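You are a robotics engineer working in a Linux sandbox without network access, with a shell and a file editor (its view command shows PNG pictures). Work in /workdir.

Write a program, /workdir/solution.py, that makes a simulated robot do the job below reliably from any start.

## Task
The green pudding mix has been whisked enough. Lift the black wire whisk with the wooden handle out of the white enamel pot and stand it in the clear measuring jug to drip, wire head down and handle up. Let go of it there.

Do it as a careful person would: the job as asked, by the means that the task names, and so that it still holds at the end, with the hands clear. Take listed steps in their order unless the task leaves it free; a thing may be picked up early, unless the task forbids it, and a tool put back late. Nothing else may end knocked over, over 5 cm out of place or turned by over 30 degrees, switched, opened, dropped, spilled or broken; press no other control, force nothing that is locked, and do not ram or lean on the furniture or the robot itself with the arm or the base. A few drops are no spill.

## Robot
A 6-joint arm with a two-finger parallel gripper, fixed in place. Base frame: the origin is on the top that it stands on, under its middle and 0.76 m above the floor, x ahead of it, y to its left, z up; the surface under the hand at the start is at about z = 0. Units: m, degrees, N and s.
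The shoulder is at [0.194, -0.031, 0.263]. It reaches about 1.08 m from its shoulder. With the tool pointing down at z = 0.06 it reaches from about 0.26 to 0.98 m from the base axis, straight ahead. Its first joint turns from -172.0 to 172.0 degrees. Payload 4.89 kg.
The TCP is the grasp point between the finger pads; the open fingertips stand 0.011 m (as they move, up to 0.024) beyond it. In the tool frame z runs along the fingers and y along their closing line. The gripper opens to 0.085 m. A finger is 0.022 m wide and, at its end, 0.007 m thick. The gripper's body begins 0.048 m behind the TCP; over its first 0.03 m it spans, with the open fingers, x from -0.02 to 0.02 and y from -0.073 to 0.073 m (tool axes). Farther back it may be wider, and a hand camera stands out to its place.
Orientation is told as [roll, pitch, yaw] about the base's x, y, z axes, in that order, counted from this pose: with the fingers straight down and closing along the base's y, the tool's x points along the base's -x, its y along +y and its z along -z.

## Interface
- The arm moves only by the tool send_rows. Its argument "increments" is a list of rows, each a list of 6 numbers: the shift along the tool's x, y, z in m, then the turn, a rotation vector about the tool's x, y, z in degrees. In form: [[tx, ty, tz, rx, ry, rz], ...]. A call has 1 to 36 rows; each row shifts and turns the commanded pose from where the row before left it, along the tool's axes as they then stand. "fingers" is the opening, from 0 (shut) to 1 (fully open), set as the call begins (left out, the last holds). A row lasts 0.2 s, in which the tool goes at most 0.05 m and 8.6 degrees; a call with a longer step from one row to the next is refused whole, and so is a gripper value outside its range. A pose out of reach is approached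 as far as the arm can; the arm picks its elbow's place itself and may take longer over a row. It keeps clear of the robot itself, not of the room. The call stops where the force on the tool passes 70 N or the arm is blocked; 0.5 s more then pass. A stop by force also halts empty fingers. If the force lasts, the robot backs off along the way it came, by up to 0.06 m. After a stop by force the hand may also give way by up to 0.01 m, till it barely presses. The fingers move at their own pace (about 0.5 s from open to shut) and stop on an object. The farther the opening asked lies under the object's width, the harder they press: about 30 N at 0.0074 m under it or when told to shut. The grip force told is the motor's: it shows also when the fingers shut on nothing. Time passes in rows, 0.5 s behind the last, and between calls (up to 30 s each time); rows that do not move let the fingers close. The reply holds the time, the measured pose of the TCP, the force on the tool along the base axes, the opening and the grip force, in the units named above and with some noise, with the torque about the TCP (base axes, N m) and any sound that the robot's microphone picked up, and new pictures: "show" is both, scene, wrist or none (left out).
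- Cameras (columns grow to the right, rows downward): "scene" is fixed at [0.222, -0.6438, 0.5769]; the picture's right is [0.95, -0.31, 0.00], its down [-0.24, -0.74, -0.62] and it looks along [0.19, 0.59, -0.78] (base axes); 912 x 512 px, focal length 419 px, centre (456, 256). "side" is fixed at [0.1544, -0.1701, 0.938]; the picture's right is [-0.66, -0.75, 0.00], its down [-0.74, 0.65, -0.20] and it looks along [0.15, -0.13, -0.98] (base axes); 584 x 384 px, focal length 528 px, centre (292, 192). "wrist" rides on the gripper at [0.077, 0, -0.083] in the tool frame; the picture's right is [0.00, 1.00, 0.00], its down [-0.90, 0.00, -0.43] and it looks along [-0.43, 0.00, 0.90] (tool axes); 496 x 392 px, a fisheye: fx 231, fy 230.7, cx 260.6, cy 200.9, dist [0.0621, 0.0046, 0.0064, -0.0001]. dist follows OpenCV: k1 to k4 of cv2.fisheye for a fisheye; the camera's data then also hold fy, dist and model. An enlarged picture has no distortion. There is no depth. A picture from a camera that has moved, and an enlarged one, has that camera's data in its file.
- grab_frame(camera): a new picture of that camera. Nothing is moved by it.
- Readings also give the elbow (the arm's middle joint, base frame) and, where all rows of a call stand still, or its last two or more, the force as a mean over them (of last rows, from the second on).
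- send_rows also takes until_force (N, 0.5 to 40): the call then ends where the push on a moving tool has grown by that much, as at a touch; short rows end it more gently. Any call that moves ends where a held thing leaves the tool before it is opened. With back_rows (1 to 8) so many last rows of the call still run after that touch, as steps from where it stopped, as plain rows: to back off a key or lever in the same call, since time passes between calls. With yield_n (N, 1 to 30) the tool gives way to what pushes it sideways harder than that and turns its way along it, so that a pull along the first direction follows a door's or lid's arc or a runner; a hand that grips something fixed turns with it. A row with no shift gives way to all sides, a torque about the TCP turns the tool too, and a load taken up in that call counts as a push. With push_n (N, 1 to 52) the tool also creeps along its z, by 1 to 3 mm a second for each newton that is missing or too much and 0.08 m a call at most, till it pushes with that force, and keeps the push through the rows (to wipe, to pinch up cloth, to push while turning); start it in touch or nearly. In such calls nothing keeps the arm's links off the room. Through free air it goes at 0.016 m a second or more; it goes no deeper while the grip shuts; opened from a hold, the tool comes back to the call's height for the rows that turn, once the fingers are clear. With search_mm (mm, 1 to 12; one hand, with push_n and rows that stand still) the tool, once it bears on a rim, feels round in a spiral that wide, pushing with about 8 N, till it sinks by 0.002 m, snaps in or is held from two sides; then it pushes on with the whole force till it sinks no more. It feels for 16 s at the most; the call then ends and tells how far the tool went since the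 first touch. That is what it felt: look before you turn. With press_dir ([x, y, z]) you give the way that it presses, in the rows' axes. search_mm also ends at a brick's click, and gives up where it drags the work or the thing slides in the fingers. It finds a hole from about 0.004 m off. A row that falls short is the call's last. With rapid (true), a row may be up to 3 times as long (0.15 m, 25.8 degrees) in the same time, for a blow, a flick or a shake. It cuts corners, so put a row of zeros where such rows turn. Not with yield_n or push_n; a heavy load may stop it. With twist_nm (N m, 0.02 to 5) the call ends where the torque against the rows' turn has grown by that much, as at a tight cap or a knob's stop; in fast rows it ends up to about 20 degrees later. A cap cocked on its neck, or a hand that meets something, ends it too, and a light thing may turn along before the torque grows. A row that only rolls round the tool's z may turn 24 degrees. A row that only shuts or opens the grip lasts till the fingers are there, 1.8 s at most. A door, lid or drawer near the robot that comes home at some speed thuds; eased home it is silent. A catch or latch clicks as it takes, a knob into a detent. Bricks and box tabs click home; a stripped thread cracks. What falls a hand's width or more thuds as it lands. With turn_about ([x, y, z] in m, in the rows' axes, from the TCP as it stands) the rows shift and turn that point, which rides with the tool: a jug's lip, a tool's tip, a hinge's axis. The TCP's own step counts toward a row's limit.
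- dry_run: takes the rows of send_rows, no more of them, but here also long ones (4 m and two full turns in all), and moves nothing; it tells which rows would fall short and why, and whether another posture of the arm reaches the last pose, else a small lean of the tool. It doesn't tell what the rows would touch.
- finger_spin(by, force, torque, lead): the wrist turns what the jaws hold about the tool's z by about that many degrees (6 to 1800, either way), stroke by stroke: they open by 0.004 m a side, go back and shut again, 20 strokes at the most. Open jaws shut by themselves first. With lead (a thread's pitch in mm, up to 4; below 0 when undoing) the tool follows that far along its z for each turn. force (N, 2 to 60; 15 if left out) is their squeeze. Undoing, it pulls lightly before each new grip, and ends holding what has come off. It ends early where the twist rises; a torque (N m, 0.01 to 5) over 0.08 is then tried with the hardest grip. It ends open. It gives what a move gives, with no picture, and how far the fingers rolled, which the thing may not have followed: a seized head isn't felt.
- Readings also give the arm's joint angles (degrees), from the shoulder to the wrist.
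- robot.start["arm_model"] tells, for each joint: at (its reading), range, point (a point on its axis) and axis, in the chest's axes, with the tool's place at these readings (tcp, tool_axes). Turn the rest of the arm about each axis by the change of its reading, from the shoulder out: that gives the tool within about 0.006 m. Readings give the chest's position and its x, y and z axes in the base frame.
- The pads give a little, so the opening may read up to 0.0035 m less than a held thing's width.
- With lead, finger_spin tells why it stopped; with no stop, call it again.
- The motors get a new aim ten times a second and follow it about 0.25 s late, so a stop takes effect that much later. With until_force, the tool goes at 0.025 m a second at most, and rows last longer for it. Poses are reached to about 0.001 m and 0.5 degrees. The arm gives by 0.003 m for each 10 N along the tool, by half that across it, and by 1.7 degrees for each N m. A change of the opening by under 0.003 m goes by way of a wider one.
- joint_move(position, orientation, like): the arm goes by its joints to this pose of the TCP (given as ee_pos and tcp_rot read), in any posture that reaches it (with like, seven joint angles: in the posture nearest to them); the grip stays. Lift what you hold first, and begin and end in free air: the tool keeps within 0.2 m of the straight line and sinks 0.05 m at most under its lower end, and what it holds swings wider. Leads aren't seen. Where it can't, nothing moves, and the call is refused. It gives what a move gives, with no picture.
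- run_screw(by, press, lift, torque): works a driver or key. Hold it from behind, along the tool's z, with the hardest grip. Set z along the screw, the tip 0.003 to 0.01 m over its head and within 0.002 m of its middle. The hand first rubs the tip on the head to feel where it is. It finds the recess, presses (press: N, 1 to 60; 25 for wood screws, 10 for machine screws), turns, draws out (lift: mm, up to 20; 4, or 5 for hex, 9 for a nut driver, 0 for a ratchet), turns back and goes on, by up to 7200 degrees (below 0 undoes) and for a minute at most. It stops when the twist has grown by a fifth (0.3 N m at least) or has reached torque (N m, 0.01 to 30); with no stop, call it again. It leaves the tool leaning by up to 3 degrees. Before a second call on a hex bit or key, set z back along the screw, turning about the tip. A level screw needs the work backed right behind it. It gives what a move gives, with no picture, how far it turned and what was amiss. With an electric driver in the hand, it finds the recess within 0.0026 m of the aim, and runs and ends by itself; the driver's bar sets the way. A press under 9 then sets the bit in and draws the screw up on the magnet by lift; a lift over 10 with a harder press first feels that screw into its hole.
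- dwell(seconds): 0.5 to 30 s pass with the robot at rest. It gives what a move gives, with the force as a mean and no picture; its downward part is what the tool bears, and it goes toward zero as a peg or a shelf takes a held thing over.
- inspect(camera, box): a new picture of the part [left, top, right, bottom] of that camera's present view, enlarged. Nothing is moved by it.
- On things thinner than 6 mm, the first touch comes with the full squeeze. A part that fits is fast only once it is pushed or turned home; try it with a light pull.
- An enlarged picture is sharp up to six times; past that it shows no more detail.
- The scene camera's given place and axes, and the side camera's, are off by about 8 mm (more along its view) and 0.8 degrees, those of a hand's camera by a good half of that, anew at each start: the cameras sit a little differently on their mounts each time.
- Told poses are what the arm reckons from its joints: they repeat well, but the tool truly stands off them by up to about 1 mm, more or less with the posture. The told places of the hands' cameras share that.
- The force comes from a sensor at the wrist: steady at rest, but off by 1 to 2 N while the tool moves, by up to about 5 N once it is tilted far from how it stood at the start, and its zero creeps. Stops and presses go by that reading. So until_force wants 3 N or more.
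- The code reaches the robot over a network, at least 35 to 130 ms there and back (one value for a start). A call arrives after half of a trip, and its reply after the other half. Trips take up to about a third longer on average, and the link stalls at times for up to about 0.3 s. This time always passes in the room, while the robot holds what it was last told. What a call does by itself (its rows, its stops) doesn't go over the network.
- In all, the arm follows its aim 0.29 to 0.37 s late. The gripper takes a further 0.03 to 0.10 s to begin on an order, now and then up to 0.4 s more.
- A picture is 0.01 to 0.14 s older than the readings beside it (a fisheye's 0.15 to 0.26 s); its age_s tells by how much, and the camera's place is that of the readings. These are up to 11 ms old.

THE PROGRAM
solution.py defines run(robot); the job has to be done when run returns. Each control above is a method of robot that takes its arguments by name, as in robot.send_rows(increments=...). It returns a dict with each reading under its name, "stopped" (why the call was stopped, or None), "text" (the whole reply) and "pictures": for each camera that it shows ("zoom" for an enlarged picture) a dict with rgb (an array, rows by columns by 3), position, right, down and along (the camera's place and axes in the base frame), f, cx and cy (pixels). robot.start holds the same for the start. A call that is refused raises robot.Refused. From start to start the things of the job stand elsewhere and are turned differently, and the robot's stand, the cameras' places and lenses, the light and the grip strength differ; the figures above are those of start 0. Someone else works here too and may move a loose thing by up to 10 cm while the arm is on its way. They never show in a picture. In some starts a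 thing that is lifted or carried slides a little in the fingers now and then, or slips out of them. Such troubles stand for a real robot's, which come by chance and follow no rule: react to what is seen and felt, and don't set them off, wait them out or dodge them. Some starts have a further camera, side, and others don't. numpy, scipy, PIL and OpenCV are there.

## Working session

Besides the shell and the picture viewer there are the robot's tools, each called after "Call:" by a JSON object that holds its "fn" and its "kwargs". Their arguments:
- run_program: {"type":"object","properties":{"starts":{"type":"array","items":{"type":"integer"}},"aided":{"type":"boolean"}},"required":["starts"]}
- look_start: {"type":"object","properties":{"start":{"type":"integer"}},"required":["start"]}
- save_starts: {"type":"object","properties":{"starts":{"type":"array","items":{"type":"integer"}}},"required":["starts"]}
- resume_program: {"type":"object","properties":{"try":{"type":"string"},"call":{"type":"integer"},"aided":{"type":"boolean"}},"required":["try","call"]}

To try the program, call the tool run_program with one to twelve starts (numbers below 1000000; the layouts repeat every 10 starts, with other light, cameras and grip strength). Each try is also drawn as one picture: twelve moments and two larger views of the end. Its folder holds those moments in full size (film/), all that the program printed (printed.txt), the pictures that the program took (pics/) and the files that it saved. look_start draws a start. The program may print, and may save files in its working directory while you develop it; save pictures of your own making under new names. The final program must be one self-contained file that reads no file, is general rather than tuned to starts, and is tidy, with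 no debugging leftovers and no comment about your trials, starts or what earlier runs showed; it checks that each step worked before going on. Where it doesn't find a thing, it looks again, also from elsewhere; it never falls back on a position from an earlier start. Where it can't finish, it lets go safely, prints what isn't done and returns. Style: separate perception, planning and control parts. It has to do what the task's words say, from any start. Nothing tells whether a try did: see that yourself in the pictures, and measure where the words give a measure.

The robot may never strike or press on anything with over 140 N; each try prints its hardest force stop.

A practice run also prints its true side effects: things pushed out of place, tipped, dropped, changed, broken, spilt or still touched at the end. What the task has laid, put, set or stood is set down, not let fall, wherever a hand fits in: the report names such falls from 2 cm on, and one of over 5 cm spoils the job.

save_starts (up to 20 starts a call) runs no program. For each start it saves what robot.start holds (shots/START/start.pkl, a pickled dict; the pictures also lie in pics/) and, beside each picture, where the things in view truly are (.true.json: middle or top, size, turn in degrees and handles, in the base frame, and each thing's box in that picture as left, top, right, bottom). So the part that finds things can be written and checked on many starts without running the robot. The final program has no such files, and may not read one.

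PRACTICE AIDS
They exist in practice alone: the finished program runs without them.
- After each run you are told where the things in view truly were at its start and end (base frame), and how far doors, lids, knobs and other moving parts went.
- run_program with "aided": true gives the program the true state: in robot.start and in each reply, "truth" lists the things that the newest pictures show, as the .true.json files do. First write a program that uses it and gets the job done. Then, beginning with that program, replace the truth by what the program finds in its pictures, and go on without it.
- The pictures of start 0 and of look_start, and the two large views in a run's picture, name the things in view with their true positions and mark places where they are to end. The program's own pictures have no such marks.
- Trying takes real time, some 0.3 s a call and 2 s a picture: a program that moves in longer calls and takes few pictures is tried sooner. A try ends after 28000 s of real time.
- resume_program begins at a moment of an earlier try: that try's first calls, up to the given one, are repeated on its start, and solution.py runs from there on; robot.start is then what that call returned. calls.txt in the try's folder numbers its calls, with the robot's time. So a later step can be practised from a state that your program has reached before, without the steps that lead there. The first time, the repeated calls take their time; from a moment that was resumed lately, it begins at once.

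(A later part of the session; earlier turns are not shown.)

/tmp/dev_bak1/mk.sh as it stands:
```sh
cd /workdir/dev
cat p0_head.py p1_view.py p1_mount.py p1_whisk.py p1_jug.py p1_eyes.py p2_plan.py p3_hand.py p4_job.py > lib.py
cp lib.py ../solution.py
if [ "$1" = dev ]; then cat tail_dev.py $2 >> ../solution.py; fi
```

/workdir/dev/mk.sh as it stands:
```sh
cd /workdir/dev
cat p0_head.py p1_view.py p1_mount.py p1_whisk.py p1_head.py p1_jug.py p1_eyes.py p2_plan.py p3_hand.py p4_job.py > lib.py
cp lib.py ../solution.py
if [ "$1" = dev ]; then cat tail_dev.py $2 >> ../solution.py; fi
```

```bash
cd /workdir/dev; cat p1_jug.py p1_eyes.py p2_plan.py
```

```text
class LevelPicture:
    """A square of a level plane as a view shows it: where its edges run and its colours fade."""

    STEP = 0.002

    def __init__(self, view, z, around, reach):
        marks = np.arange(-reach, reach, self.STEP)
        x, y = np.meshgrid(around[0] + marks, around[1] + marks)
        self.points = np.dstack([x, y, np.full_like(x, z)])
        pixels = view.project(self.points)
        steep = unit(view.position - self.points)[..., 2] > 0.35
        seen = view.shows(pixels) & steep & (view.sample(view.value, pixels) > 8.0)
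        self.seen = ndimage.minimum_filter(seen, 5).astype(np.float32)

        slopes = self._slopes(view.sample(view.rgb, pixels), 0.6)
        double = ndimage.gaussian_filter(np.sum(slopes * slopes, axis=2), 0.8)
        power = ndimage.gaussian_filter(np.sum(np.abs(slopes) ** 2, axis=2), 0.8)
        grain = np.percentile(np.r_[power[self.seen > 0], 1.0], 30) + 1.0
        crest = np.minimum(power / (ndimage.gaussian_filter(power, 2.5) + grain), 1.3)
        self.edge_strength = self.seen * crest * np.abs(double) / (power + grain)
        self.edge_normal = np.angle(double) / 2

        colourfulness = np.linalg.norm(view.tint - 0.5 * view.cast - GREY_TINT, axis=2)
        slopes = self._slopes(view.sample(colourfulness.astype(np.float32), pixels), 0.8)
        self.colouring = self.seen * slopes / np.hypot(np.abs(slopes), 0.1)

    @staticmethod
    def _slopes(image, blur):
        image = cv2.GaussianBlur(image, (0, 0), blur)
        return cv2.Sobel(image, -1, 1, 0) + 1j * cv2.Sobel(image, -1, 0, 1)

    def _round_mean(self, field, radius, order):
        """Mean over a circle round each place of the part of a field that turns with the circle."""
        half = int(radius / self.STEP) + 4
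        y, x = np.mgrid[-half:half + 1, -half:half + 1]
        ring = np.exp(-0.5 * ((np.hypot(x, y) - radius / self.STEP) / 0.8) ** 2)
        kernel = ring / ring.sum() * np.exp(1j * order * np.arctan2(y, x))
        return sum(cv2.filter2D(part(field).astype(np.float32), -1, part(kernel),
                                borderType=cv2.BORDER_CONSTANT) for part in (np.real, np.imag))

    def circle_edges(self, radius):
        """For each place: how much of a circle round it runs along an edge."""
        return sum(self._round_mean(self.edge_strength * np.exp(1j * order * self.edge_normal),
                                    radius, order) for order in (2, 4, 6)) / 3

    def circle_veil(self, radius):
        """For each place: how much of a circle round it has paler colours inside than outside."""
        return self._round_mean(self.colouring, radius, 1)

    def stroke_edges(self, start, end):
        """How much of the line between two points runs along an edge."""
        cells = (np.linspace(start, end, 12)[None, :, :2] - self.points[0, 0, :2]) / self.STEP
        rows, columns = np.clip(np.round(cells[0].T[::-1]).astype(int), 0, len(self.points) - 1)
        off = self.edge_normal[rows, columns] - np.radians(bearing(end - start) + 90.0)
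        return np.mean(self.edge_strength[rows, columns] * (np.cos(2 * off) + np.cos(4 * off))) / 2


def jug_scores(view, around, reach):
    """Places on the counter, and how well the jug's rim and floor show over each of them."""
    rim = LevelPicture(view, JUG_HEIGHT, around, reach + JUG_RIM_RADIUS)
    floor = LevelPicture(view, JUG_FLOOR, around, reach + JUG_RIM_RADIUS)
    scores = (0.45 * rim.circle_edges(JUG_RIM_RADIUS) + 0.15 * rim.circle_veil(JUG_RIM_RADIUS)
              + 0.4 * ndimage.maximum_filter(floor.circle_edges(JUG_BASE_RADIUS), 3))
    places = rim.points * [1, 1, 0]
    return places, scores * (np.abs(places - at_height(around, 0.0)).max(axis=2) < reach)


def locate_jug(view, around, reach, least):
    """The jug's exact place in one view of the hand camera, if it shows well enough."""
    places, scores = jug_scores(view, around, reach)
    best = np.unravel_index(scores.argmax(), scores.shape)
    return places[best] if scores[best] > least else None


def sight_jug(views, around, reach, ruled_out=()):
    """The jug's rough place by all views together, or None."""
    total = 0.0
    for view in views:
        places, scores = jug_scores(view, around, reach)
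        total = total + np.maximum(ndimage.maximum_filter(scores, 11) - 0.15, 0.0)
    for place in ruled_out:
        total[np.linalg.norm(places - place, axis=2) < 0.05] = 0.0
    best = np.unravel_index(ndimage.gaussian_filter(total, 3).argmax(), total.shape)
    return places[best] if total[best] > 0.25 else None


def spout_bearing(view, centre):
    """Which way the spout points, from its two flanks and the sides of the handle opposite."""
    rim = LevelPicture(view, JUG_HEIGHT - 0.003, centre, JUG_HANDLE_REACH + 0.01)

    def evidence(spout):
        ahead, total = heading(spout), 0.0
        for sign in (1, -1):
            side = centre + sign * JUG_HANDLE_WIDTH / 2 * heading(spout + 90)
            total += rim.stroke_edges(side - (JUG_RIM_RADIUS + 0.005) * ahead,
                                      side - (JUG_HANDLE_REACH - 0.01) * ahead)
            total += rim.stroke_edges(centre + JUG_RIM_RADIUS * 1.04 * heading(spout + sign * 22),
                                      centre + JUG_SPOUT_REACH * heading(spout + sign * 3))
        return total

    return max(range(-180, 180, 3), key=evidence)


class Eyes:
    """Takes the pictures and measures the whisk in them."""

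    def __init__(self, robot):
        self.robot = robot
        self.fixed_cameras = [name for name in robot.start["pictures"] if name != "wrist"]
        self.pad_sights, self.offset = [], np.zeros(3)

    def _picture(self, camera):
        return self.robot.grab_frame(camera=camera)["pictures"][camera]

    def fixed_views(self):
        return [View(self._picture(camera)) for camera in self.fixed_cameras]

    def wrist_view(self, pose, gap):
        """What the hand camera shows beyond the gripper's palm."""
        picture = self._picture("wrist")
        if len(self.pad_sights) < 3 and gap > FULL_OPENING - 0.002:
            self.pad_sights.append((View(picture), pose))
            self.offset = mount_offset(self.pad_sights)
        palm = View(picture, self.offset).project(pose.point([0.022, 0.0, -PALM_DEPTH]))
        return View(picture, self.offset, rows=int(palm[1]))


def resting_whisk(view, expected):
    """The whisk where it is expected or wherever else the view shows it, or None."""
    guesses = [expected] + [whisk for score, whisk in whisk_sightings(view) if score > 0.25]
    fits = [fit_handle(view, guess) for guess in guesses]
    scores = [agreement * min(wire_evidence(view, whisk), 0.5) for whisk, agreement in fits]
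    best = int(np.argmax(scores + 0.03 * (np.arange(len(fits)) == 0)))
    return fits[best][0] if scores[best] > 0.18 else None


def held_whisk(view, grip, held):
    """The whisk as it now sits in the fingers, in the tool frame, or None."""
    whisk, clarity = fit_load(view, grip, held)
    if clarity > 0.07:
        return whisk.seen_from(grip)
    whisk, agreement = fit_handle(view, held.carried_by(grip), grip=grip)
    return whisk.seen_from(grip) if agreement > 0.5 and not view.shows(view.project(whisk.head)) else None


# ---------------------------------------------------------------------------------------
# Planning
# ---------------------------------------------------------------------------------------

Scene = namedtuple("Scene", "pot jug")       # where they stand, or None if not known

STAND_LOW = np.array([-0.135, -0.225, 0.0])  # the robot's own plate and camera pole
STAND_HIGH = np.array([0.160, 0.150, 0.102])
POLE = np.array([-0.085, -0.175, 0.0])
POLE_RADIUS = 0.03
CAMERA_IN_TOOL = np.array([0.077, 0.0, -0.083])
CAMERA_AXIS = np.array([-0.43, 0.0, 0.90])
PAD_CORNERS = np.array(list(product((-0.011, 0.011), (-0.02, 0.02), (PAD_REACH,))))

CLUTTER_HEIGHT = 0.21                        # cartons and bottles on the counter
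TRAVEL_HEIGHT = 0.32
VIEW_HEIGHT = 0.42                           # of the hand camera
ENTRY_HEIGHT = JUG_HEIGHT + 0.03             # of the whisk's tip
CARRY_HEIGHT = ENTRY_HEIGHT + HEAD_FROM_TIP  # of its head
APPROACH = 0.09
RETREAT = 0.11
REST_LEAN = 16.0                             # nearly touches the rim of the jug


class Arm:
    """Kinematics of the arm in its elbow-up posture, and its room to move."""

    def __init__(self, start):
        model = start["arm_model"]
        points = np.delete(np.array(model["point"]), 2, axis=0)
        axes = unit(np.delete(np.array(model["axis"]), 2, axis=0))
        across = axes[1]
        self.low, self.high = np.delete(np.array(model["range"]), 2, axis=0).T
        self.shoulder = points[0] + UP * start["chest position"][2]
        self.upper = np.linalg.norm(np.cross(points[2] - points[1], across))
        self.fore = np.linalg.norm(np.cross(points[3] - points[2], across))
        self.side = (points[5] - points[0]) @ across
        self.wrist = abs((points[5] - points[4]) @ axes[4])
        self.tool = (np.array(model["tcp"]) - points[4]) @ axes[5]

    def solve(self, poses):
        """Joint angles (NaN out of reach) and the points and axes of the links."""
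        p = np.array([pose.p for pose in poses])
        R = np.array([pose.R for pose in poses])
        z = R[:, :, 2]
        wrist = p - self.tool * z
        rel = wrist - self.shoulder
        with np.errstate(invalid="ignore"):
            pan = (np.arctan2(rel[:, 1], rel[:, 0])
                   - np.arcsin(self.side / np.hypot(rel[:, 0], rel[:, 1])))
            ahead = np.stack([np.cos(pan), np.sin(pan), 0 * pan], axis=1)
            across = np.cross(UP, ahead)
            out = unit(np.cross(z, across))
            pitch = np.arctan2(-out[:, 2], np.sum(out * ahead, axis=1))
            fore_end = rel - self.wrist * out - self.side * across
            r, h = np.sum(fore_end * ahead, axis=1), fore_end[:, 2]
            bend = np.arccos((r * r + h * h - self.upper ** 2 - self.fore ** 2)
                             / (2 * self.upper * self.fore))
        lift = np.arctan2(r, h) - np.arctan2(self.fore * np.sin(bend),
                                             self.upper + self.fore * np.cos(bend))
        swing = np.arccos(np.clip(np.sum(z * across, axis=1), -1, 1))
        roll = np.arctan2(-np.sum(R[:, :, 1] * out, axis=1), -np.sum(R[:, :, 0] * out, axis=1))
        q = np.degrees(np.stack([pan, lift, bend, lift + bend - pitch, swing, -roll], axis=1))
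        q[:, 0] = wrap(q[:, 0])
        elbow = self.upper * (ahead * np.sin(lift)[:, None] + UP * np.cos(lift)[:, None])
        links = dict(p=p, R=R, wrist=wrist, out=out, across=across,
                     elbow=self.shoulder + elbow, fore_end=self.shoulder + fore_end)
        return q, links

    def angles(self, pose):
        return self.solve([pose])[0][0]

    def orientation(self, q):
        return (turn(UP, q[0]) @ turn([0, 1, 0], q[1] + q[2] - q[3])
                @ turn([-1, 0, 0], q[4] - 90.0) @ turn(-UP, q[5]) @ TOOL_DOWN)

    def rate(self, poses, scene, held=None):
        """Cost of a path: 0 with ample room, infinite where it cannot be followed."""
        q, links = self.solve(poses)
        if np.isnan(q).any() or np.abs(np.diff(q, axis=0)).max(initial=0.0) > 90.0:
            return np.inf
        slack = np.minimum(q - self.low, self.high - q).min(axis=0)
        slack[1] = min(slack[1], q[:, 1].min() + 40.0)       # elbow swung out behind the stand
        slack[2] = min(slack[2], q[:, 2].min() - 12.0)       # arm stretched straight
        slack[4] = min(slack[4], q[:, 4].min() - 15.0, 165.0 - q[:, 4].max())
        body, surroundings, lowest = self._room(links, scene, held)
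        if slack.min() < 2.0 or body < 0.0 or surroundings < 0.0:
            return np.inf
        return (np.sum(np.maximum(0.0, 1.0 - slack / 14.0) ** 2)
                + 3.0 * max(0.0, 1.0 - body / 0.05) ** 2
                + 3.0 * max(0.0, 1.0 - surroundings / 0.03) ** 2
                + max(0.0, CLUTTER_HEIGHT + 0.02 - lowest) / 0.03)

    def _room(self, links, scene, held):
        """Least gaps to the robot itself and to the surroundings; the wrist's lowest point."""
        p, R, wrist, out = links["p"], links["R"], links["wrist"], links["out"]
        across, elbow, fore_end = links["across"], links["elbow"], links["fore_end"]
        housings = [(fore_end + t * across, 0.047) for t in (-0.02, 0.05)]
        housings += [(wrist - t * out, 0.047) for t in (0.125, 0.06, 0.0)]
        housings += [(wrist + t * R[:, :, 2], 0.045) for t in (-0.025, 0.05, 0.09)]
        hand = [(p + R @ np.array(centre), radius) for centre, radius in (
            ((0, 0, -0.12), 0.062), ((0, 0, -0.08), 0.04), (CAMERA_IN_TOOL, 0.035),
            ((0, 0.05, -0.05), 0.025), ((0, -0.05, -0.05), 0.025))]
        load = [] if held is None else [(p + R @ held.head, HEAD_RADIUS + 0.01),
                                        (p + R @ held.along(0.15), 0.02)]
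        foot, offset = self.shoulder * [1, 1, 0], self.side * across
        pole = (POLE, POLE + 1.5 * UP, POLE_RADIUS)
        trunk = [(foot, self.shoulder + 0.02 * UP, 0.066), pole,
                 (self.shoulder, self.shoulder + 1.15 * offset, 0.066),
                 (self.shoulder + offset, elbow + offset, 0.055)]
        upper = [(self.shoulder + offset + t * (elbow - self.shoulder), 0.062)
                 for t in (0.0, 0.3, 0.6, 1.0)] + [(elbow, 0.062)]
        body = min(gap_to_rods(housings + hand + load, trunk), gap_to_rods(upper, [pole]),
                   gap_to_rods(hand + load, [(elbow, fore_end, 0.042)]))

        centres, radii = stack_balls(housings + hand)
        beside = np.maximum(np.maximum(STAND_LOW - centres, centres - STAND_HIGH), 0.0)
        gaps = [centres[..., 2], np.linalg.norm(beside, axis=-1)]
        if scene.pot is not None:
            gaps.append(gap_to_drum(centres, scene.pot, POT_RADIUS, POT_HEIGHT))
        if scene.jug is not None:
            gaps.append(gap_to_drum(centres, scene.jug.centre, JUG_RIM_RADIUS + 0.01, JUG_HEIGHT))
            grip = scene.jug.centre - heading(scene.jug.spout) * (JUG_HANDLE_REACH - 0.025)
            gaps.append(gap_to_drum(centres, grip, 0.03, JUG_HEIGHT - 0.01))
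        lowest = min(centre[:, 2].min() - radius for centre, radius in housings[:5])
        return body, (np.min(gaps, axis=0) - radii).min(), lowest


def stack_balls(balls):
    return np.array([centre for centre, _ in balls]), np.array([[radius] for _, radius in balls])


def gap_to_rods(balls, rods):
    centres, radii = stack_balls(balls)
    gaps = []
    for a, b, radius in rods:
        t = np.sum((centres - a) * (b - a), axis=-1) / np.sum((b - a) ** 2, axis=-1)
        nearest = a + np.clip(t, 0.0, 1.0)[..., None] * (b - a)
        gaps.append((np.linalg.norm(centres - nearest, axis=-1) - radii - radius).min())
    return min(gaps)


def gap_to_drum(points, centre, radius, height):
    beside = np.hypot(points[..., 0] - centre[0], points[..., 1] - centre[1]) - radius
    return np.hypot(np.maximum(beside, 0.0), np.maximum(points[..., 2] - height, 0.0))


def straight(a, b, pivot=np.zeros(3), steps=8):
    """Poses from a to b along which the pivot, a point of the tool, goes in a straight line."""
    rotation = a.turn_to(b)
    path = []
    for t in np.linspace(0.0, 1.0, steps + 1):
        R = a.R @ Rotation.from_rotvec(t * rotation, degrees=True).as_matrix()
        path.append(Pose((1 - t) * a.point(pivot) + t * b.point(pivot) - R @ pivot, R))
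    return path


def swept(arm, a, b, bow, pivot=np.zeros(3), steps=16):
    """Poses from a to b, turning as the joints allow.

    With bow 0 the pivot goes in a straight line, with bow 1 in an arc round the robot.
    """
    qa, qb = arm.solve([a, b])[0]
    if np.isnan(qa).any() or np.isnan(qb).any():
        return straight(a, b, pivot, steps)
    first, last = a.point(pivot) - arm.shoulder, b.point(pivot) - arm.shoulder
    path = []
    for t in np.linspace(0.0, 1.0, steps + 1):
        line = (1 - t) * first + t * last
        radius = (1 - t) * np.hypot(*first[:2]) + t * np.hypot(*last[:2])
        arc = at_height(radius * heading((1 - t) * bearing(first) + t * bearing(last)), line[2])
        R = arm.orientation((1 - t) * qa + t * qb)
        path.append(Pose(arm.shoulder + (1 - bow) * line + bow * arc - R @ pivot, R))
    return path


def cheapest(options):
    """The (cost, plan) of least cost; the plan is None if none is feasible."""
    cost, plan = min(options, key=lambda option: option[0], default=(np.inf, None))
    return (cost, plan) if np.isfinite(cost) else (np.inf, None)


def plan_travel(arm, a, b, scene, held=None):
    """A level way between two poses in free air."""
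    pivot = np.zeros(3) if held is None else held.head
    options = []
    for bow in (0.0, 0.5, 1.0, 1.5):
        path = swept(arm, a, b, bow, pivot)
        options.append((arm.rate(path, scene, held) + 0.3 * bow, path))
        if options[-1][0] < 0.3 * bow + 0.15:
            break
    return cheapest(options)


def looking_down(yaw):
    return turn(UP, yaw) @ TOOL_DOWN


def plan_view(arm, here, target, height, scene, held=None, yaw=None):
    """A way to hold the hand camera over a target, with the fingers out of its view."""
    options = []
    for choice, aside in product(range(-180, 180, 15), (0.02, 0.09)):
        R = looking_down(choice)
        goal = Pose(at_height(target - aside * heading(choice), height) - R @ CAMERA_IN_TOOL, R)
        wanted = arm.angles(here)[5] - arm.angles(goal)[5] if yaw is None else wrap(choice - yaw)
        options.append((arm.rate([goal], scene, held) + abs(wanted) / 200.0 + 3.0 * aside, goal))
    options = sorted((option for option in options if np.isfinite(option[0])), key=lambda o: o[0])
    ways = [(cost, plan_travel(arm, here, goal, scene, held)) for cost, goal in options[:4]]
    return cheapest([(cost + way[0], way[1]) for cost, way in ways])[1]


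def grasp_pose(whisk, slant, roll):
    """Grasp near the butt, the fingers at slant to the handle and the camera facing the head."""
    over = turn(whisk.axis, roll) @ unit(UP - whisk.axis * whisk.axis[2])
    sine, cosine = np.sin(np.radians(slant)), np.cos(np.radians(slant))
    z = -cosine * whisk.axis - sine * over
    x = -sine * whisk.axis + cosine * over
    room = PALM_DEPTH - 0.011 - HANDLE_RADIUS * sine
    from_butt = min(0.06, room / max(cosine, 0.1))
    grasp = Pose(whisk.along(from_butt), np.column_stack([x, np.cross(z, x), z]))
    lowest = min(grasp.point(corner)[2] for corner in PAD_CORNERS)
    return grasp.shifted(max(0.003 - lowest, 0.0) * UP)


def holding(held, head, yaw, lean):
    """The pose that puts the held whisk's head there, its handle leaning towards yaw."""
    R = looking_down(yaw)
    wanted = UP * np.cos(np.radians(lean)) + heading(yaw) * np.sin(np.radians(lean))
    now = R @ held.axis
    R = turn(np.cross(now, wanted), angle_between(now, wanted)) @ R
    return Pose(head - R @ held.head, R)


def carrying_lean(held):
    """The lean of the whisk that leaves the tool upright, or nearly so."""
    return min(angle_between(held.axis, -UP), 50.0)


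def plan_lift(arm, here, held, scene):
    """Up off its support, then turned head down with the head kept over the same spot."""
    whisk = held.carried_by(here)
    clear = here.shifted(0.03 * UP)
    options = []
    for swing, head_height in product((0, 15, -15, 30, -30, 60, -60), (0.26, CARRY_HEIGHT)):
        top = holding(held, at_height(whisk.head, head_height), bearing(whisk.axis) + swing,
                      carrying_lean(held))
        path = [here] + straight(clear, top, held.head)
        options.append((arm.rate(path, scene) + abs(swing) / 60.0 + 8.0 * (0.26 - head_height), path))
        if options[-1][0] < 0.2:
            break
    return cheapest(options)


def plan_grasp(arm, whisk, scene):
    """The grasp that suits the approach and the lift best.

    A small slant keeps the head in the hand camera's view and the tool nearly upright at the jug.
    """
    on_counter = whisk.butt[2] < 0.06
    rolls = (0, 10, -10) if on_counter else (0, 12, -12, 25, -25, 40, -40)
    options = []
    for slant, roll in product((26, 31, 36, 43, 50, 57, 64, 72, 80, 90), rolls):
        grasp = grasp_pose(whisk, slant, roll)
        tilt = angle_between(grasp.R[:, 2], -UP)
        if tilt < 48.0:
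            cost = (slant - 26) / 15.0 + abs(roll) / 60.0 + max(0.0, tilt - 35.0) / 15.0
            way_in = straight(grasp.backed_off(APPROACH), grasp, steps=2)
            options.append((cost + arm.rate(way_in, scene), grasp))
    options = sorted((option for option in options if np.isfinite(option[0])), key=lambda o: o[0])
    return cheapest([(cost + 0.5 * plan_lift(arm, grasp, whisk.seen_from(grasp), scene)[0], grasp)
                     for cost, grasp in options[:10]])[1]


class Placing(namedtuple("Placing", "yaw lean_to first_lean stand_off")):
    """The hand's yaw at the jug and the bearing for the handle to lean in.

    The whisk arrives with first_lean and by stand_off beside the jug, so as not to hide it.
    """

    def beside(self, held, jug):
        head = at_height(jug.centre + self.stand_off, CARRY_HEIGHT + 0.01)
        return holding(held, head, self.yaw, self.first_lean)

    def upright(self, held, jug, tip_height):
        return holding(held, at_height(jug.centre, tip_height + HEAD_FROM_TIP), self.yaw, 0.0)

    def leaned(self, held, upright, lean=REST_LEAN):
        R = turn(np.cross(UP, heading(self.lean_to)), lean) @ upright.R
        return Pose(upright.point(held.head) - R @ held.head, R)

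    def stages(self, held, jug):
        poses = [self.upright(held, jug, z) for z in (ENTRY_HEIGHT, 0.08, 0.0)]
        resting = self.leaned(held, poses[-1])
        return poses + [resting, resting.backed_off(RETREAT)]


def view_angle(pose, point):
    """How far from the middle of the hand camera's picture a point lies."""
    return angle_between(pose.R @ CAMERA_AXIS, point - pose.point(CAMERA_IN_TOOL))


def plan_placing(arm, here, held, scene):
    """How to stand the whisk in the jug, and the way to the pose beside it.

    The handle best leans away from the hand, and onto neither the spout nor the jug's handle.
    """
    jug, roll, head = scene.jug, arm.angles(here)[5], held.carried_by(here).head
    options = []
    for yaw in range(-180, 180, 15):
        endings = []
        for aside in (0, 40, -40, 75, -75):
            from_spout = abs(wrap(yaw + aside - jug.spout))
            cost = abs(aside) / 60.0 + 0.8 * (from_spout < 45.0) + 0.3 * (from_spout > 140.0)
            stages = Placing(yaw, yaw + aside, 0.0, 0.0).stages(held, jug)
            endings.append((cost + arm.rate(stages, scene), yaw + aside))
        ending_cost, lean_to = cheapest(endings)
        if lean_to is None:
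            continue
        for share, side in product((1.0, 0.5), (90, -90, 130, -130, 180)):
            placing = Placing(yaw, lean_to, share * carrying_lean(held), 0.11 * heading(yaw + side))
            beside = placing.beside(held, jug)
            way_in = straight(beside, placing.upright(held, jug, ENTRY_HEIGHT), held.head, steps=3)
            cost = (arm.rate(way_in, scene, held) + abs(arm.angles(beside)[5] - roll) / 150.0
                    + max(0.0, view_angle(beside, at_height(jug.centre, JUG_HEIGHT)) - 32.0) / 10.0
                    + 2.0 * flat_distance(head, beside.point(held.head)) + 0.4 * (side == 180))
            if np.isfinite(cost):
                options.append((ending_cost + cost, placing, beside))
    options.sort(key=lambda option: option[0])
    ways = []
    for cost, placing, beside in options[:40]:
        if cost < cheapest(ways)[0]:
            extra, way = plan_travel(arm, here, beside, scene, held)
            ways.append((cost + extra, (placing, way)))
    return cheapest(ways)[1]
```

```bash
cd /workdir/dev; cat p3_hand.py p4_job.py tail_dev.py rep.py
```

```text
# ---------------------------------------------------------------------------------------
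# Control
# ---------------------------------------------------------------------------------------

ATTEMPTS = 8
MAX_ROWS = 36
ROW_TIME = 0.2


class Setback(Exception):
    """A step did not work out; the job is taken up again from what is seen then."""


class Hand:
    """Moves the tool along paths of poses and keeps the latest readings."""

    def __init__(self, robot):
        self.robot = robot
        self.reading = robot.start
        self.aim = self.pose

    @property
    def pose(self):
        R = Rotation.from_euler("xyz", self.reading["tcp_rot"], degrees=True).as_matrix()
        return Pose(np.array(self.reading["ee_pos"], float), R @ TOOL_DOWN)

    @property
    def gap(self):
        return self.reading["finger_gap"]

    def move(self, path, speed=0.2, until_force=None):
        """Follow the poses; tell whether the last one was reached without a stop."""
        options = {} if until_force is None else {"until_force": until_force}
        for poses in self._timed([self.aim] + list(path), speed, eased=until_force is None):
            rows = [[*map(float, a.R.T @ (b.p - a.p)), *map(float, a.turn_to(b))]
                    for a, b in zip([self.aim] + poses, poses)]
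            self.reading = self.robot.send_rows(increments=rows, **options)
            self.aim, pose = poses[-1], self.pose
            missed = max(np.linalg.norm(pose.p - self.aim.p) / 0.004,
                         np.linalg.norm(pose.turn_to(self.aim)) / 1.5)
            if self.reading["stopped"] or missed > 1.0:
                self.aim = pose
            if self.reading["stopped"] or missed > 2.5:
                return False
        return True

    def set_fingers(self, gap):
        self.reading = self.robot.send_rows(increments=[[0.0] * 6] * 3, fingers=gap / FULL_OPENING)

    def rest(self, seconds):
        self.reading = self.robot.dwell(seconds=seconds)

    @staticmethod
    def _timed(path, speed, eased):
        """The path cut into rows, as one list of poses for each call."""
        shift, twist = speed * ROW_TIME, min(7.0, 200.0 * speed * ROW_TIME)
        lengths = [max(np.linalg.norm(b.p - a.p) / shift, np.linalg.norm(a.turn_to(b)) / twist, 1e-6)
                   for a, b in zip(path, path[1:])]
        marks = np.r_[0.0, np.cumsum(lengths)]
        calls = int(marks[-1] // (MAX_ROWS - 4)) + 1
        share = marks[-1] / calls
        ramp = [0.25, 0.5, 0.75] if eased else []
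        rates = ramp + [1.0] * max(int(np.ceil(share - 2 * sum(ramp))), 0 if eased else 1) + ramp[::-1]
        for call in range(calls):
            poses = []
            for mark in share * (call + np.cumsum(rates) / sum(rates)):
                i = min(np.searchsorted(marks, mark, side="right") - 1, len(lengths) - 1)
                t, a, b = (mark - marks[i]) / lengths[i], path[i], path[i + 1]
                R = a.R @ Rotation.from_rotvec(t * a.turn_to(b), degrees=True).as_matrix()
                poses.append(Pose(a.p + t * (b.p - a.p), R))
            yield poses


def stands_in(whisk, jug):
    return (whisk.elevation > 45.0 and whisk.raised < 0.04
            and flat_distance(whisk.head, jug.centre) < JUG_RIM_RADIUS)


class Job:
    """The steps of the job, and what is known of the things between them."""

    def __init__(self, robot):
        self.hand, self.eyes, self.arm = Hand(robot), Eyes(robot), Arm(robot.start)
        overview = View(robot.start["pictures"]["scene"])
        self.open_spaces = [0.4 * heading(bearing(place)) for place in
                            (overview.on_plane(overview.centre, 0.0), self.hand.pose.p)]
        self.pot = self.jug = None
        self.whisk = None            # where it was last seen at rest or let go
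        self.held = None             # in the tool frame, while it is in the fingers
        self.way_out = None          # the path along which it was lifted

    @property
    def scene(self):
        return Scene(self.pot, self.jug)

    def attempt(self):
        """One go at the job from whatever state things are in."""
        self.rise()
        if self.held is None:
            self.find_whisk()
            self.find_jug()
            if stands_in(self.whisk, self.jug):
                return
            self.approach_whisk()
            self.pick_up()
        placing = self.bring_to_jug()
        self.lower_into_jug(placing)
        self.lean(placing)
        self.let_go()
        self.check_result()

    # Moving

    def go(self, path, speed, until_force=None):
        if path is None:
            raise Setback("there is no free way for the arm")
        arrived = self.hand.move(path, speed, until_force)
        self.check_grip()
        if not arrived:
            raise Setback("the hand was stopped on its way")

    def check_grip(self):
        if self.held is not None and abs(self.hand.gap - 2 * HANDLE_RADIUS) > 0.007:
            self.whisk, self.held = self.held.carried_by(self.hand.pose), None
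            raise Setback("the whisk is not in the fingers")

    def rise(self):
        """Straight up until the hand and its load clear what stands on the counter."""
        here = self.hand.aim
        if self.held is not None:
            lack = CARRY_HEIGHT - here.point(self.held.head)[2]
        else:
            if self.hand.gap < FULL_OPENING - 0.002:
                self.hand.set_fingers(FULL_OPENING)
            lack = TRAVEL_HEIGHT + self.headroom - here.p[2]
        if lack > 0.005:
            self.hand.move([here.shifted(lack * UP)], 0.1)
            self.check_grip()

    @property
    def headroom(self):
        """Extra height for the empty hand while the whisk may be standing upright."""
        return 0.0 if self.whisk is None else float(np.clip(self.whisk.butt[2] - 0.18, 0.0, 0.1))

    def look_down_on(self, place, yaw=None, speed=0.2):
        """Bring the hand camera over a place; tell whether the arm gets there."""
        self.rise()
        height = VIEW_HEIGHT + (self.headroom if self.held is None else 0.13)
        path = plan_view(self.arm, self.hand.aim, place, height, self.scene, self.held, yaw)
        if path is not None:
            self.go(path, speed)
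        return path is not None

    # Looking

    def wrist_view(self):
        return self.eyes.wrist_view(self.hand.pose, self.hand.gap)

    def lookouts(self):
        """The views of all cameras, from here and then from one vantage point after another."""
        yield [self.wrist_view()] + self.eyes.fixed_views()
        known = [self.pot, self.jug and self.jug.centre]
        for place in [place for place in known if place is not None] + self.open_spaces:
            for aside in (120, -120):
                if self.look_down_on(place, bearing(place) + aside, 0.1):
                    yield [self.wrist_view()] + self.eyes.fixed_views()

    def find_whisk(self):
        for views in self.lookouts():
            rough = sight_whisk(views)
            if rough is None:
                continue
            self.whisk = rough
            if self.look_down_on(rough.along(0.1), bearing(rough.axis)):
                seen = resting_whisk(self.wrist_view(), rough)
                if seen is not None:
                    return self.note_whisk(seen)
        raise Setback("the whisk is not to be seen")

    def note_whisk(self, whisk):
        self.whisk = whisk
        if self.way_out is None:
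            self.pot = at_height(whisk.head, 0.0)

    def look_at_whisk(self):
        """Measure the resting whisk again; tell how far it is from where it was thought to be."""
        expected = self.whisk
        seen = resting_whisk(self.wrist_view(), expected)
        if seen is None:
            raise Setback("the whisk is no longer where it was")
        self.note_whisk(seen)
        return max(np.linalg.norm(seen.along(d) - expected.along(d)) for d in (0.0, 0.08))

    def find_jug(self):
        ruled_out = []
        for views in self.lookouts():
            rough = sight_jug(views, self.pot, 0.7, ruled_out)
            if rough is None:
                continue
            if self.look_down_on(rough):
                view = self.wrist_view()
                centre = locate_jug(view, rough, 0.14, 0.3)
                if centre is not None:
                    self.jug = Jug(centre, spout_bearing(view, centre))
                    return
            ruled_out.append(rough)
        raise Setback("the jug is not to be seen")

    def jug_has_moved(self, view):
        """Check the jug's place in passing, and keep it up to date."""
        expected, tolerance = self.jug.centre, 0.012
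        centre = locate_jug(view, expected, 0.13, 0.25)
        if centre is None:
            centre, tolerance = sight_jug(self.eyes.fixed_views(), expected, 0.13), 0.03
        moved = centre is not None and flat_distance(centre, expected) > tolerance
        if moved:
            self.jug = self.jug._replace(centre=centre)
        return moved

    def look_at_load(self):
        """Measure how the whisk sits in the fingers; the view is returned for further use."""
        view = self.wrist_view()
        seen = held_whisk(view, self.hand.pose, self.held)
        if seen is None:
            self.hand.rest(0.5)
            self.check_grip()
        else:
            self.held = seen
        return view

    # Taking the whisk

    def grasp(self):
        grasp = plan_grasp(self.arm, self.whisk, self.scene)
        if grasp is None:
            raise Setback("the arm cannot get at the handle")
        return grasp

    def approach_whisk(self):
        """Go to a hand's width from the handle, and follow it if it is found to have moved."""
        for _ in range(4):
            ready = self.grasp().backed_off(APPROACH)
            above = Pose(at_height(ready.p, max(ready.p[2], 0.24 + self.headroom)), ready.R)
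            self.go([self.hand.aim.shifted(max(above.p[2] - self.hand.aim.p[2], 0.0) * UP)], 0.1)
            way = plan_travel(self.arm, self.hand.aim, above, self.scene)[1]
            self.go(way and way + [ready], 0.15)
            shift = self.look_at_whisk()
            if not self.jug_has_moved(self.wrist_view()) and shift < 0.02:
                return
        raise Setback("the whisk does not stay put")

    def pick_up(self):
        grasp = self.grasp()
        self.go([grasp.backed_off(APPROACH - 0.02)], 0.08)
        self.go([grasp], 0.025, until_force=5.0)
        if self.look_at_whisk() > 0.012:
            raise Setback("the handle is not between the fingers")
        self.hand.set_fingers(0.0)
        self.held = self.whisk.seen_from(self.hand.aim)
        self.check_grip()
        self.way_out = plan_lift(self.arm, self.hand.aim, self.held, self.scene)[1]
        self.go(self.way_out, 0.1)
        self.look_at_load()

    # Standing it in the jug

    def bring_to_jug(self):
        """Carry the whisk to where the jug shows beside it, and measure both there."""
        for _ in range(4):
            plan = plan_placing(self.arm, self.hand.aim, self.held, self.scene)
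            if plan is None:
                raise Setback("the arm cannot get the whisk into the jug")
            placing, way = plan
            self.go(way, 0.13)
            view, expected = self.look_at_load(), self.jug.centre
            centre = locate_jug(view, expected, 0.15, 0.3)
            if centre is None:
                self.find_jug()
            elif flat_distance(centre, expected) > 0.015:
                self.jug = Jug(centre, spout_bearing(view, centre))
            else:
                self.jug = self.jug._replace(centre=centre)
                return placing
        raise Setback("the jug does not stay put")

    def lower_into_jug(self, placing):
        """Down the middle of the jug until the tip touches its floor, then just off it."""
        def upright(tip_height):
            return straight(self.hand.aim, placing.upright(self.held, self.jug, tip_height), self.held.head)

        def check():
            if self.jug_has_moved(self.look_at_load()):
                raise Setback("the jug has been moved")

        self.go(upright(ENTRY_HEIGHT), 0.08)
        check()
        self.go(upright(ENTRY_HEIGHT), 0.05)
        self.go(upright(0.05), 0.025, until_force=4.0)
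        check()
        self.go(upright(0.03), 0.025, until_force=4.0)
        untouched = self.hand.move(upright(-0.015), 0.012, until_force=3.0)
        self.check_grip()
        check()
        if untouched or abs(self.held.carried_by(self.hand.pose).tip[2] - JUG_FLOOR) > 0.015:
            raise Setback("the whisk did not come to rest on the floor of the jug")
        self.go([self.hand.aim.shifted(0.002 * UP)], 0.03)

    def lean(self, placing):
        """Tilt the whisk about its head towards the rim, where it will come to rest."""
        here = self.hand.aim
        self.hand.move(straight(here, placing.leaned(self.held, here), self.held.head), 0.025, until_force=4.0)
        self.check_grip()

    def let_go(self):
        self.whisk, self.held = self.held.carried_by(self.hand.pose), None
        self.hand.set_fingers(0.04)
        self.hand.set_fingers(FULL_OPENING)
        self.hand.move([self.hand.aim.backed_off(RETREAT)], 0.06)

    def check_result(self):
        view = self.wrist_view()
        self.jug_has_moved(view)
        seen = resting_whisk(view, self.whisk)
        if seen is None or not stands_in(seen, self.jug):
            raise Setback("the whisk is not seen standing in the jug")

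    def give_up(self):
        """Put a held whisk back where it was lifted from, and take the hand away."""
        if self.held is not None and self.way_out is not None:
            way = plan_travel(self.arm, self.hand.aim, self.way_out[-1], self.scene, self.held)[1]
            if way is not None:
                self.hand.move(way, 0.1)
                self.hand.move(self.way_out[::-1], 0.025, until_force=3.0)
            else:
                self.hand.move([self.hand.aim.shifted(-0.3 * UP)], 0.025, until_force=3.0)
        if self.held is not None:
            self.let_go()
        self.rise()


def run(robot):
    job = Job(robot)
    for _ in range(ATTEMPTS):
        try:
            job.attempt()
            print("Done: the whisk stands in the jug, head down, and the hand is clear.")
            return
        except (Setback, robot.Refused) as trouble:
            print(f"Setback: {trouble}.")
    try:
        job.give_up()
    except (Setback, robot.Refused) as trouble:
        print(f"Setback: {trouble}.")
    print("Not done: the whisk has not been stood in the jug.")


import pickle, sys, traceback, time
class Spy:
    def __init__(self, robot):
        self.r = robot; self.Refused = robot.Refused; self.start = robot.start; self.known = {}; self.n = 0
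        self.log = open('dev.log', 'w'); self.job = None; self.note(robot.start, 'start')
    def say(self, *a): print(*a, file=self.log, flush=True)
    def where(self):
        names = [f.name for f in traceback.extract_stack() if f.name in ('find_whisk','find_jug','approach_whisk','pick_up','bring_to_jug','lower_into_jug','check_result','lean','let_go','give_up','rise')]
        return names[0] if names else 'attempt'
    def note(self, r, tag):
        seen = [t['name'] for t in r.get('truth') or []]
        for t in r.get('truth') or []: self.known[t['name']] = t
        j = self.job
        state = j and dict(pose=tuple(j.hand.pose), gap=j.hand.gap, offset=j.eyes.offset, held=j.held and tuple(j.held), whisk=j.whisk and tuple(j.whisk), jug=j.jug and tuple(j.jug))
        pickle.dump(dict(r, known=dict(self.known), seen=seen, tag=tag, state=state), open(f'{self.n:02d}_{tag}.pkl', 'wb')); self.n += 1
    def grab_frame(self, camera):
        r = self.r.grab_frame(camera=camera); self.note(r, f'{self.where()}_{camera}'); return r
    def inspect(self, **k):
        r = self.r.inspect(**k); self.note(r, f'{self.where()}_zoom'); return r
    def dwell(self, **k): return self.r.dwell(**k)
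    def send_rows(self, **k):
        r = HOOK(self, k) if HOOK else self.r.send_rows(**k)
        sound = [l for l in r['text'].split('\n') if 'sound' in l or 'heard' in l]
        self.say('  move', self.where(), len(k['increments']), 't', r['time'], r['ee_pos'], 'F', r['wrist_force'], 'gap', r['finger_gap'], r['stopped'] or '', sound or '')
        return r
HOOK = None
plain_run = run
def run(robot):
    spy = Spy(robot); g = globals(); init = Job.__init__
    def new_init(self, r): init(self, r); spy.job = self
    Job.__init__ = new_init
    def mm(v): return (1e3 * np.asarray(v)).round(1).tolist()
    def werr(w):
        t = spy.known.get('whisk')
        return None if w is None else ('elev %.1f' % w.elevation, t and mm(w.along(0.15) - t['centre']), t and (t['centre'], t['yaw'], t['tilt']))
    def jerr(c):
        t = spy.known.get('jug')
        return None if c is None else (c[:2].round(3).tolist(), t and mm((c - t['top'])[:2]))
    def wrap_fn(owner, name, show):
        f = owner[name] if isinstance(owner, dict) else getattr(owner, name)
        def h(*a, **k):
            t = time.process_time(); out = f(*a, **k); spy.say(f'{spy.n - 1:02d}', name, '%.1fs' % (time.process_time() - t), show(out, *a)); return out
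        owner.__setitem__(name, h) if isinstance(owner, dict) else setattr(owner, name, h)
    wrap_fn(g, 'resting_whisk', lambda o, *a: werr(o))
    wrap_fn(g, 'held_whisk', lambda o, v, pose, held: o and (mm(o.butt), 'slant %.1f' % angle_between(o.axis, -UP), 'tip', mm(o.tip), werr(o.carried_by(pose))[:2]))
    wrap_fn(g, 'fit_load', lambda o, *a: 'clarity %.2f' % o[1])
    wrap_fn(g, 'sight_whisk', lambda o, *a: werr(o))
    wrap_fn(g, 'sight_jug', lambda o, *a: jerr(o))
    wrap_fn(g, 'locate_jug', lambda o, *a: jerr(o))
    wrap_fn(g, 'mount_offset', lambda o, *a: mm(o))
    wrap_fn(g, 'plan_placing', lambda o, *a: o and o[0])
    def say(*a, **k):
        if 'file' not in k: spy.say('PRINT', *a)
        sys.modules['builtins'].print(*a, **k)
    g['print'] = say
    plain_run(spy)
import sys,glob,re,pickle,numpy as np
for d in sorted(glob.glob('/workdir/runs/'+sys.argv[1]+'*')):
    L=open(d+'/dev.log').read().split('\n')
    sl=[re.search(r'slant ([\d.]+)',l).group(1) if 'slant' in l else 'None' for l in L if 'held_whisk' in l]
    cl=[l.split()[-1][1:] for l in L if 'fit_load' in l]
    er=[max(map(abs,eval(re.findall(r'\[[^\[\]]*\]',l)[-1]))) for l in L if 'held_whisk' in l and l.endswith(']))')]
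    js=[];ws=[]
    for f in sorted(glob.glob(d+'/*.pkl'),key=lambda f:int(f.split('/')[-1].split('_')[0])):
        k=pickle.load(open(f,'rb'))['known'];tag=f.split('/')[-1][:7]
        if 'jug' in k and (not js or np.linalg.norm(np.subtract(k['jug']['top'],js[-1][1]))>.0035): js.append((tag,k['jug']['top']))
    print(d.split('/')[-1],'slant',' '.join(sl[:9]),'| clar',min(cl,default=''),'| err',max(er,default=''),'| jug',[(t,(1e3*np.subtract(p,js[0][1]))[:2].round().tolist()) for t,p in js[1:6]],'| end',[l.split('whisk ')[1][5:18] for l in L if 'resting_whisk' in l][-1:],[l[6:] for l in L if l.startswith('PRINT') and 'Done' not in l])
```

```bash
cd /workdir && sh dev/mk.sh dev && du -sh runs && df -h /workdir | tail -1
```

```text
1.2G	runs
/dev/vda        252G  2.8G   79G   4% /
```

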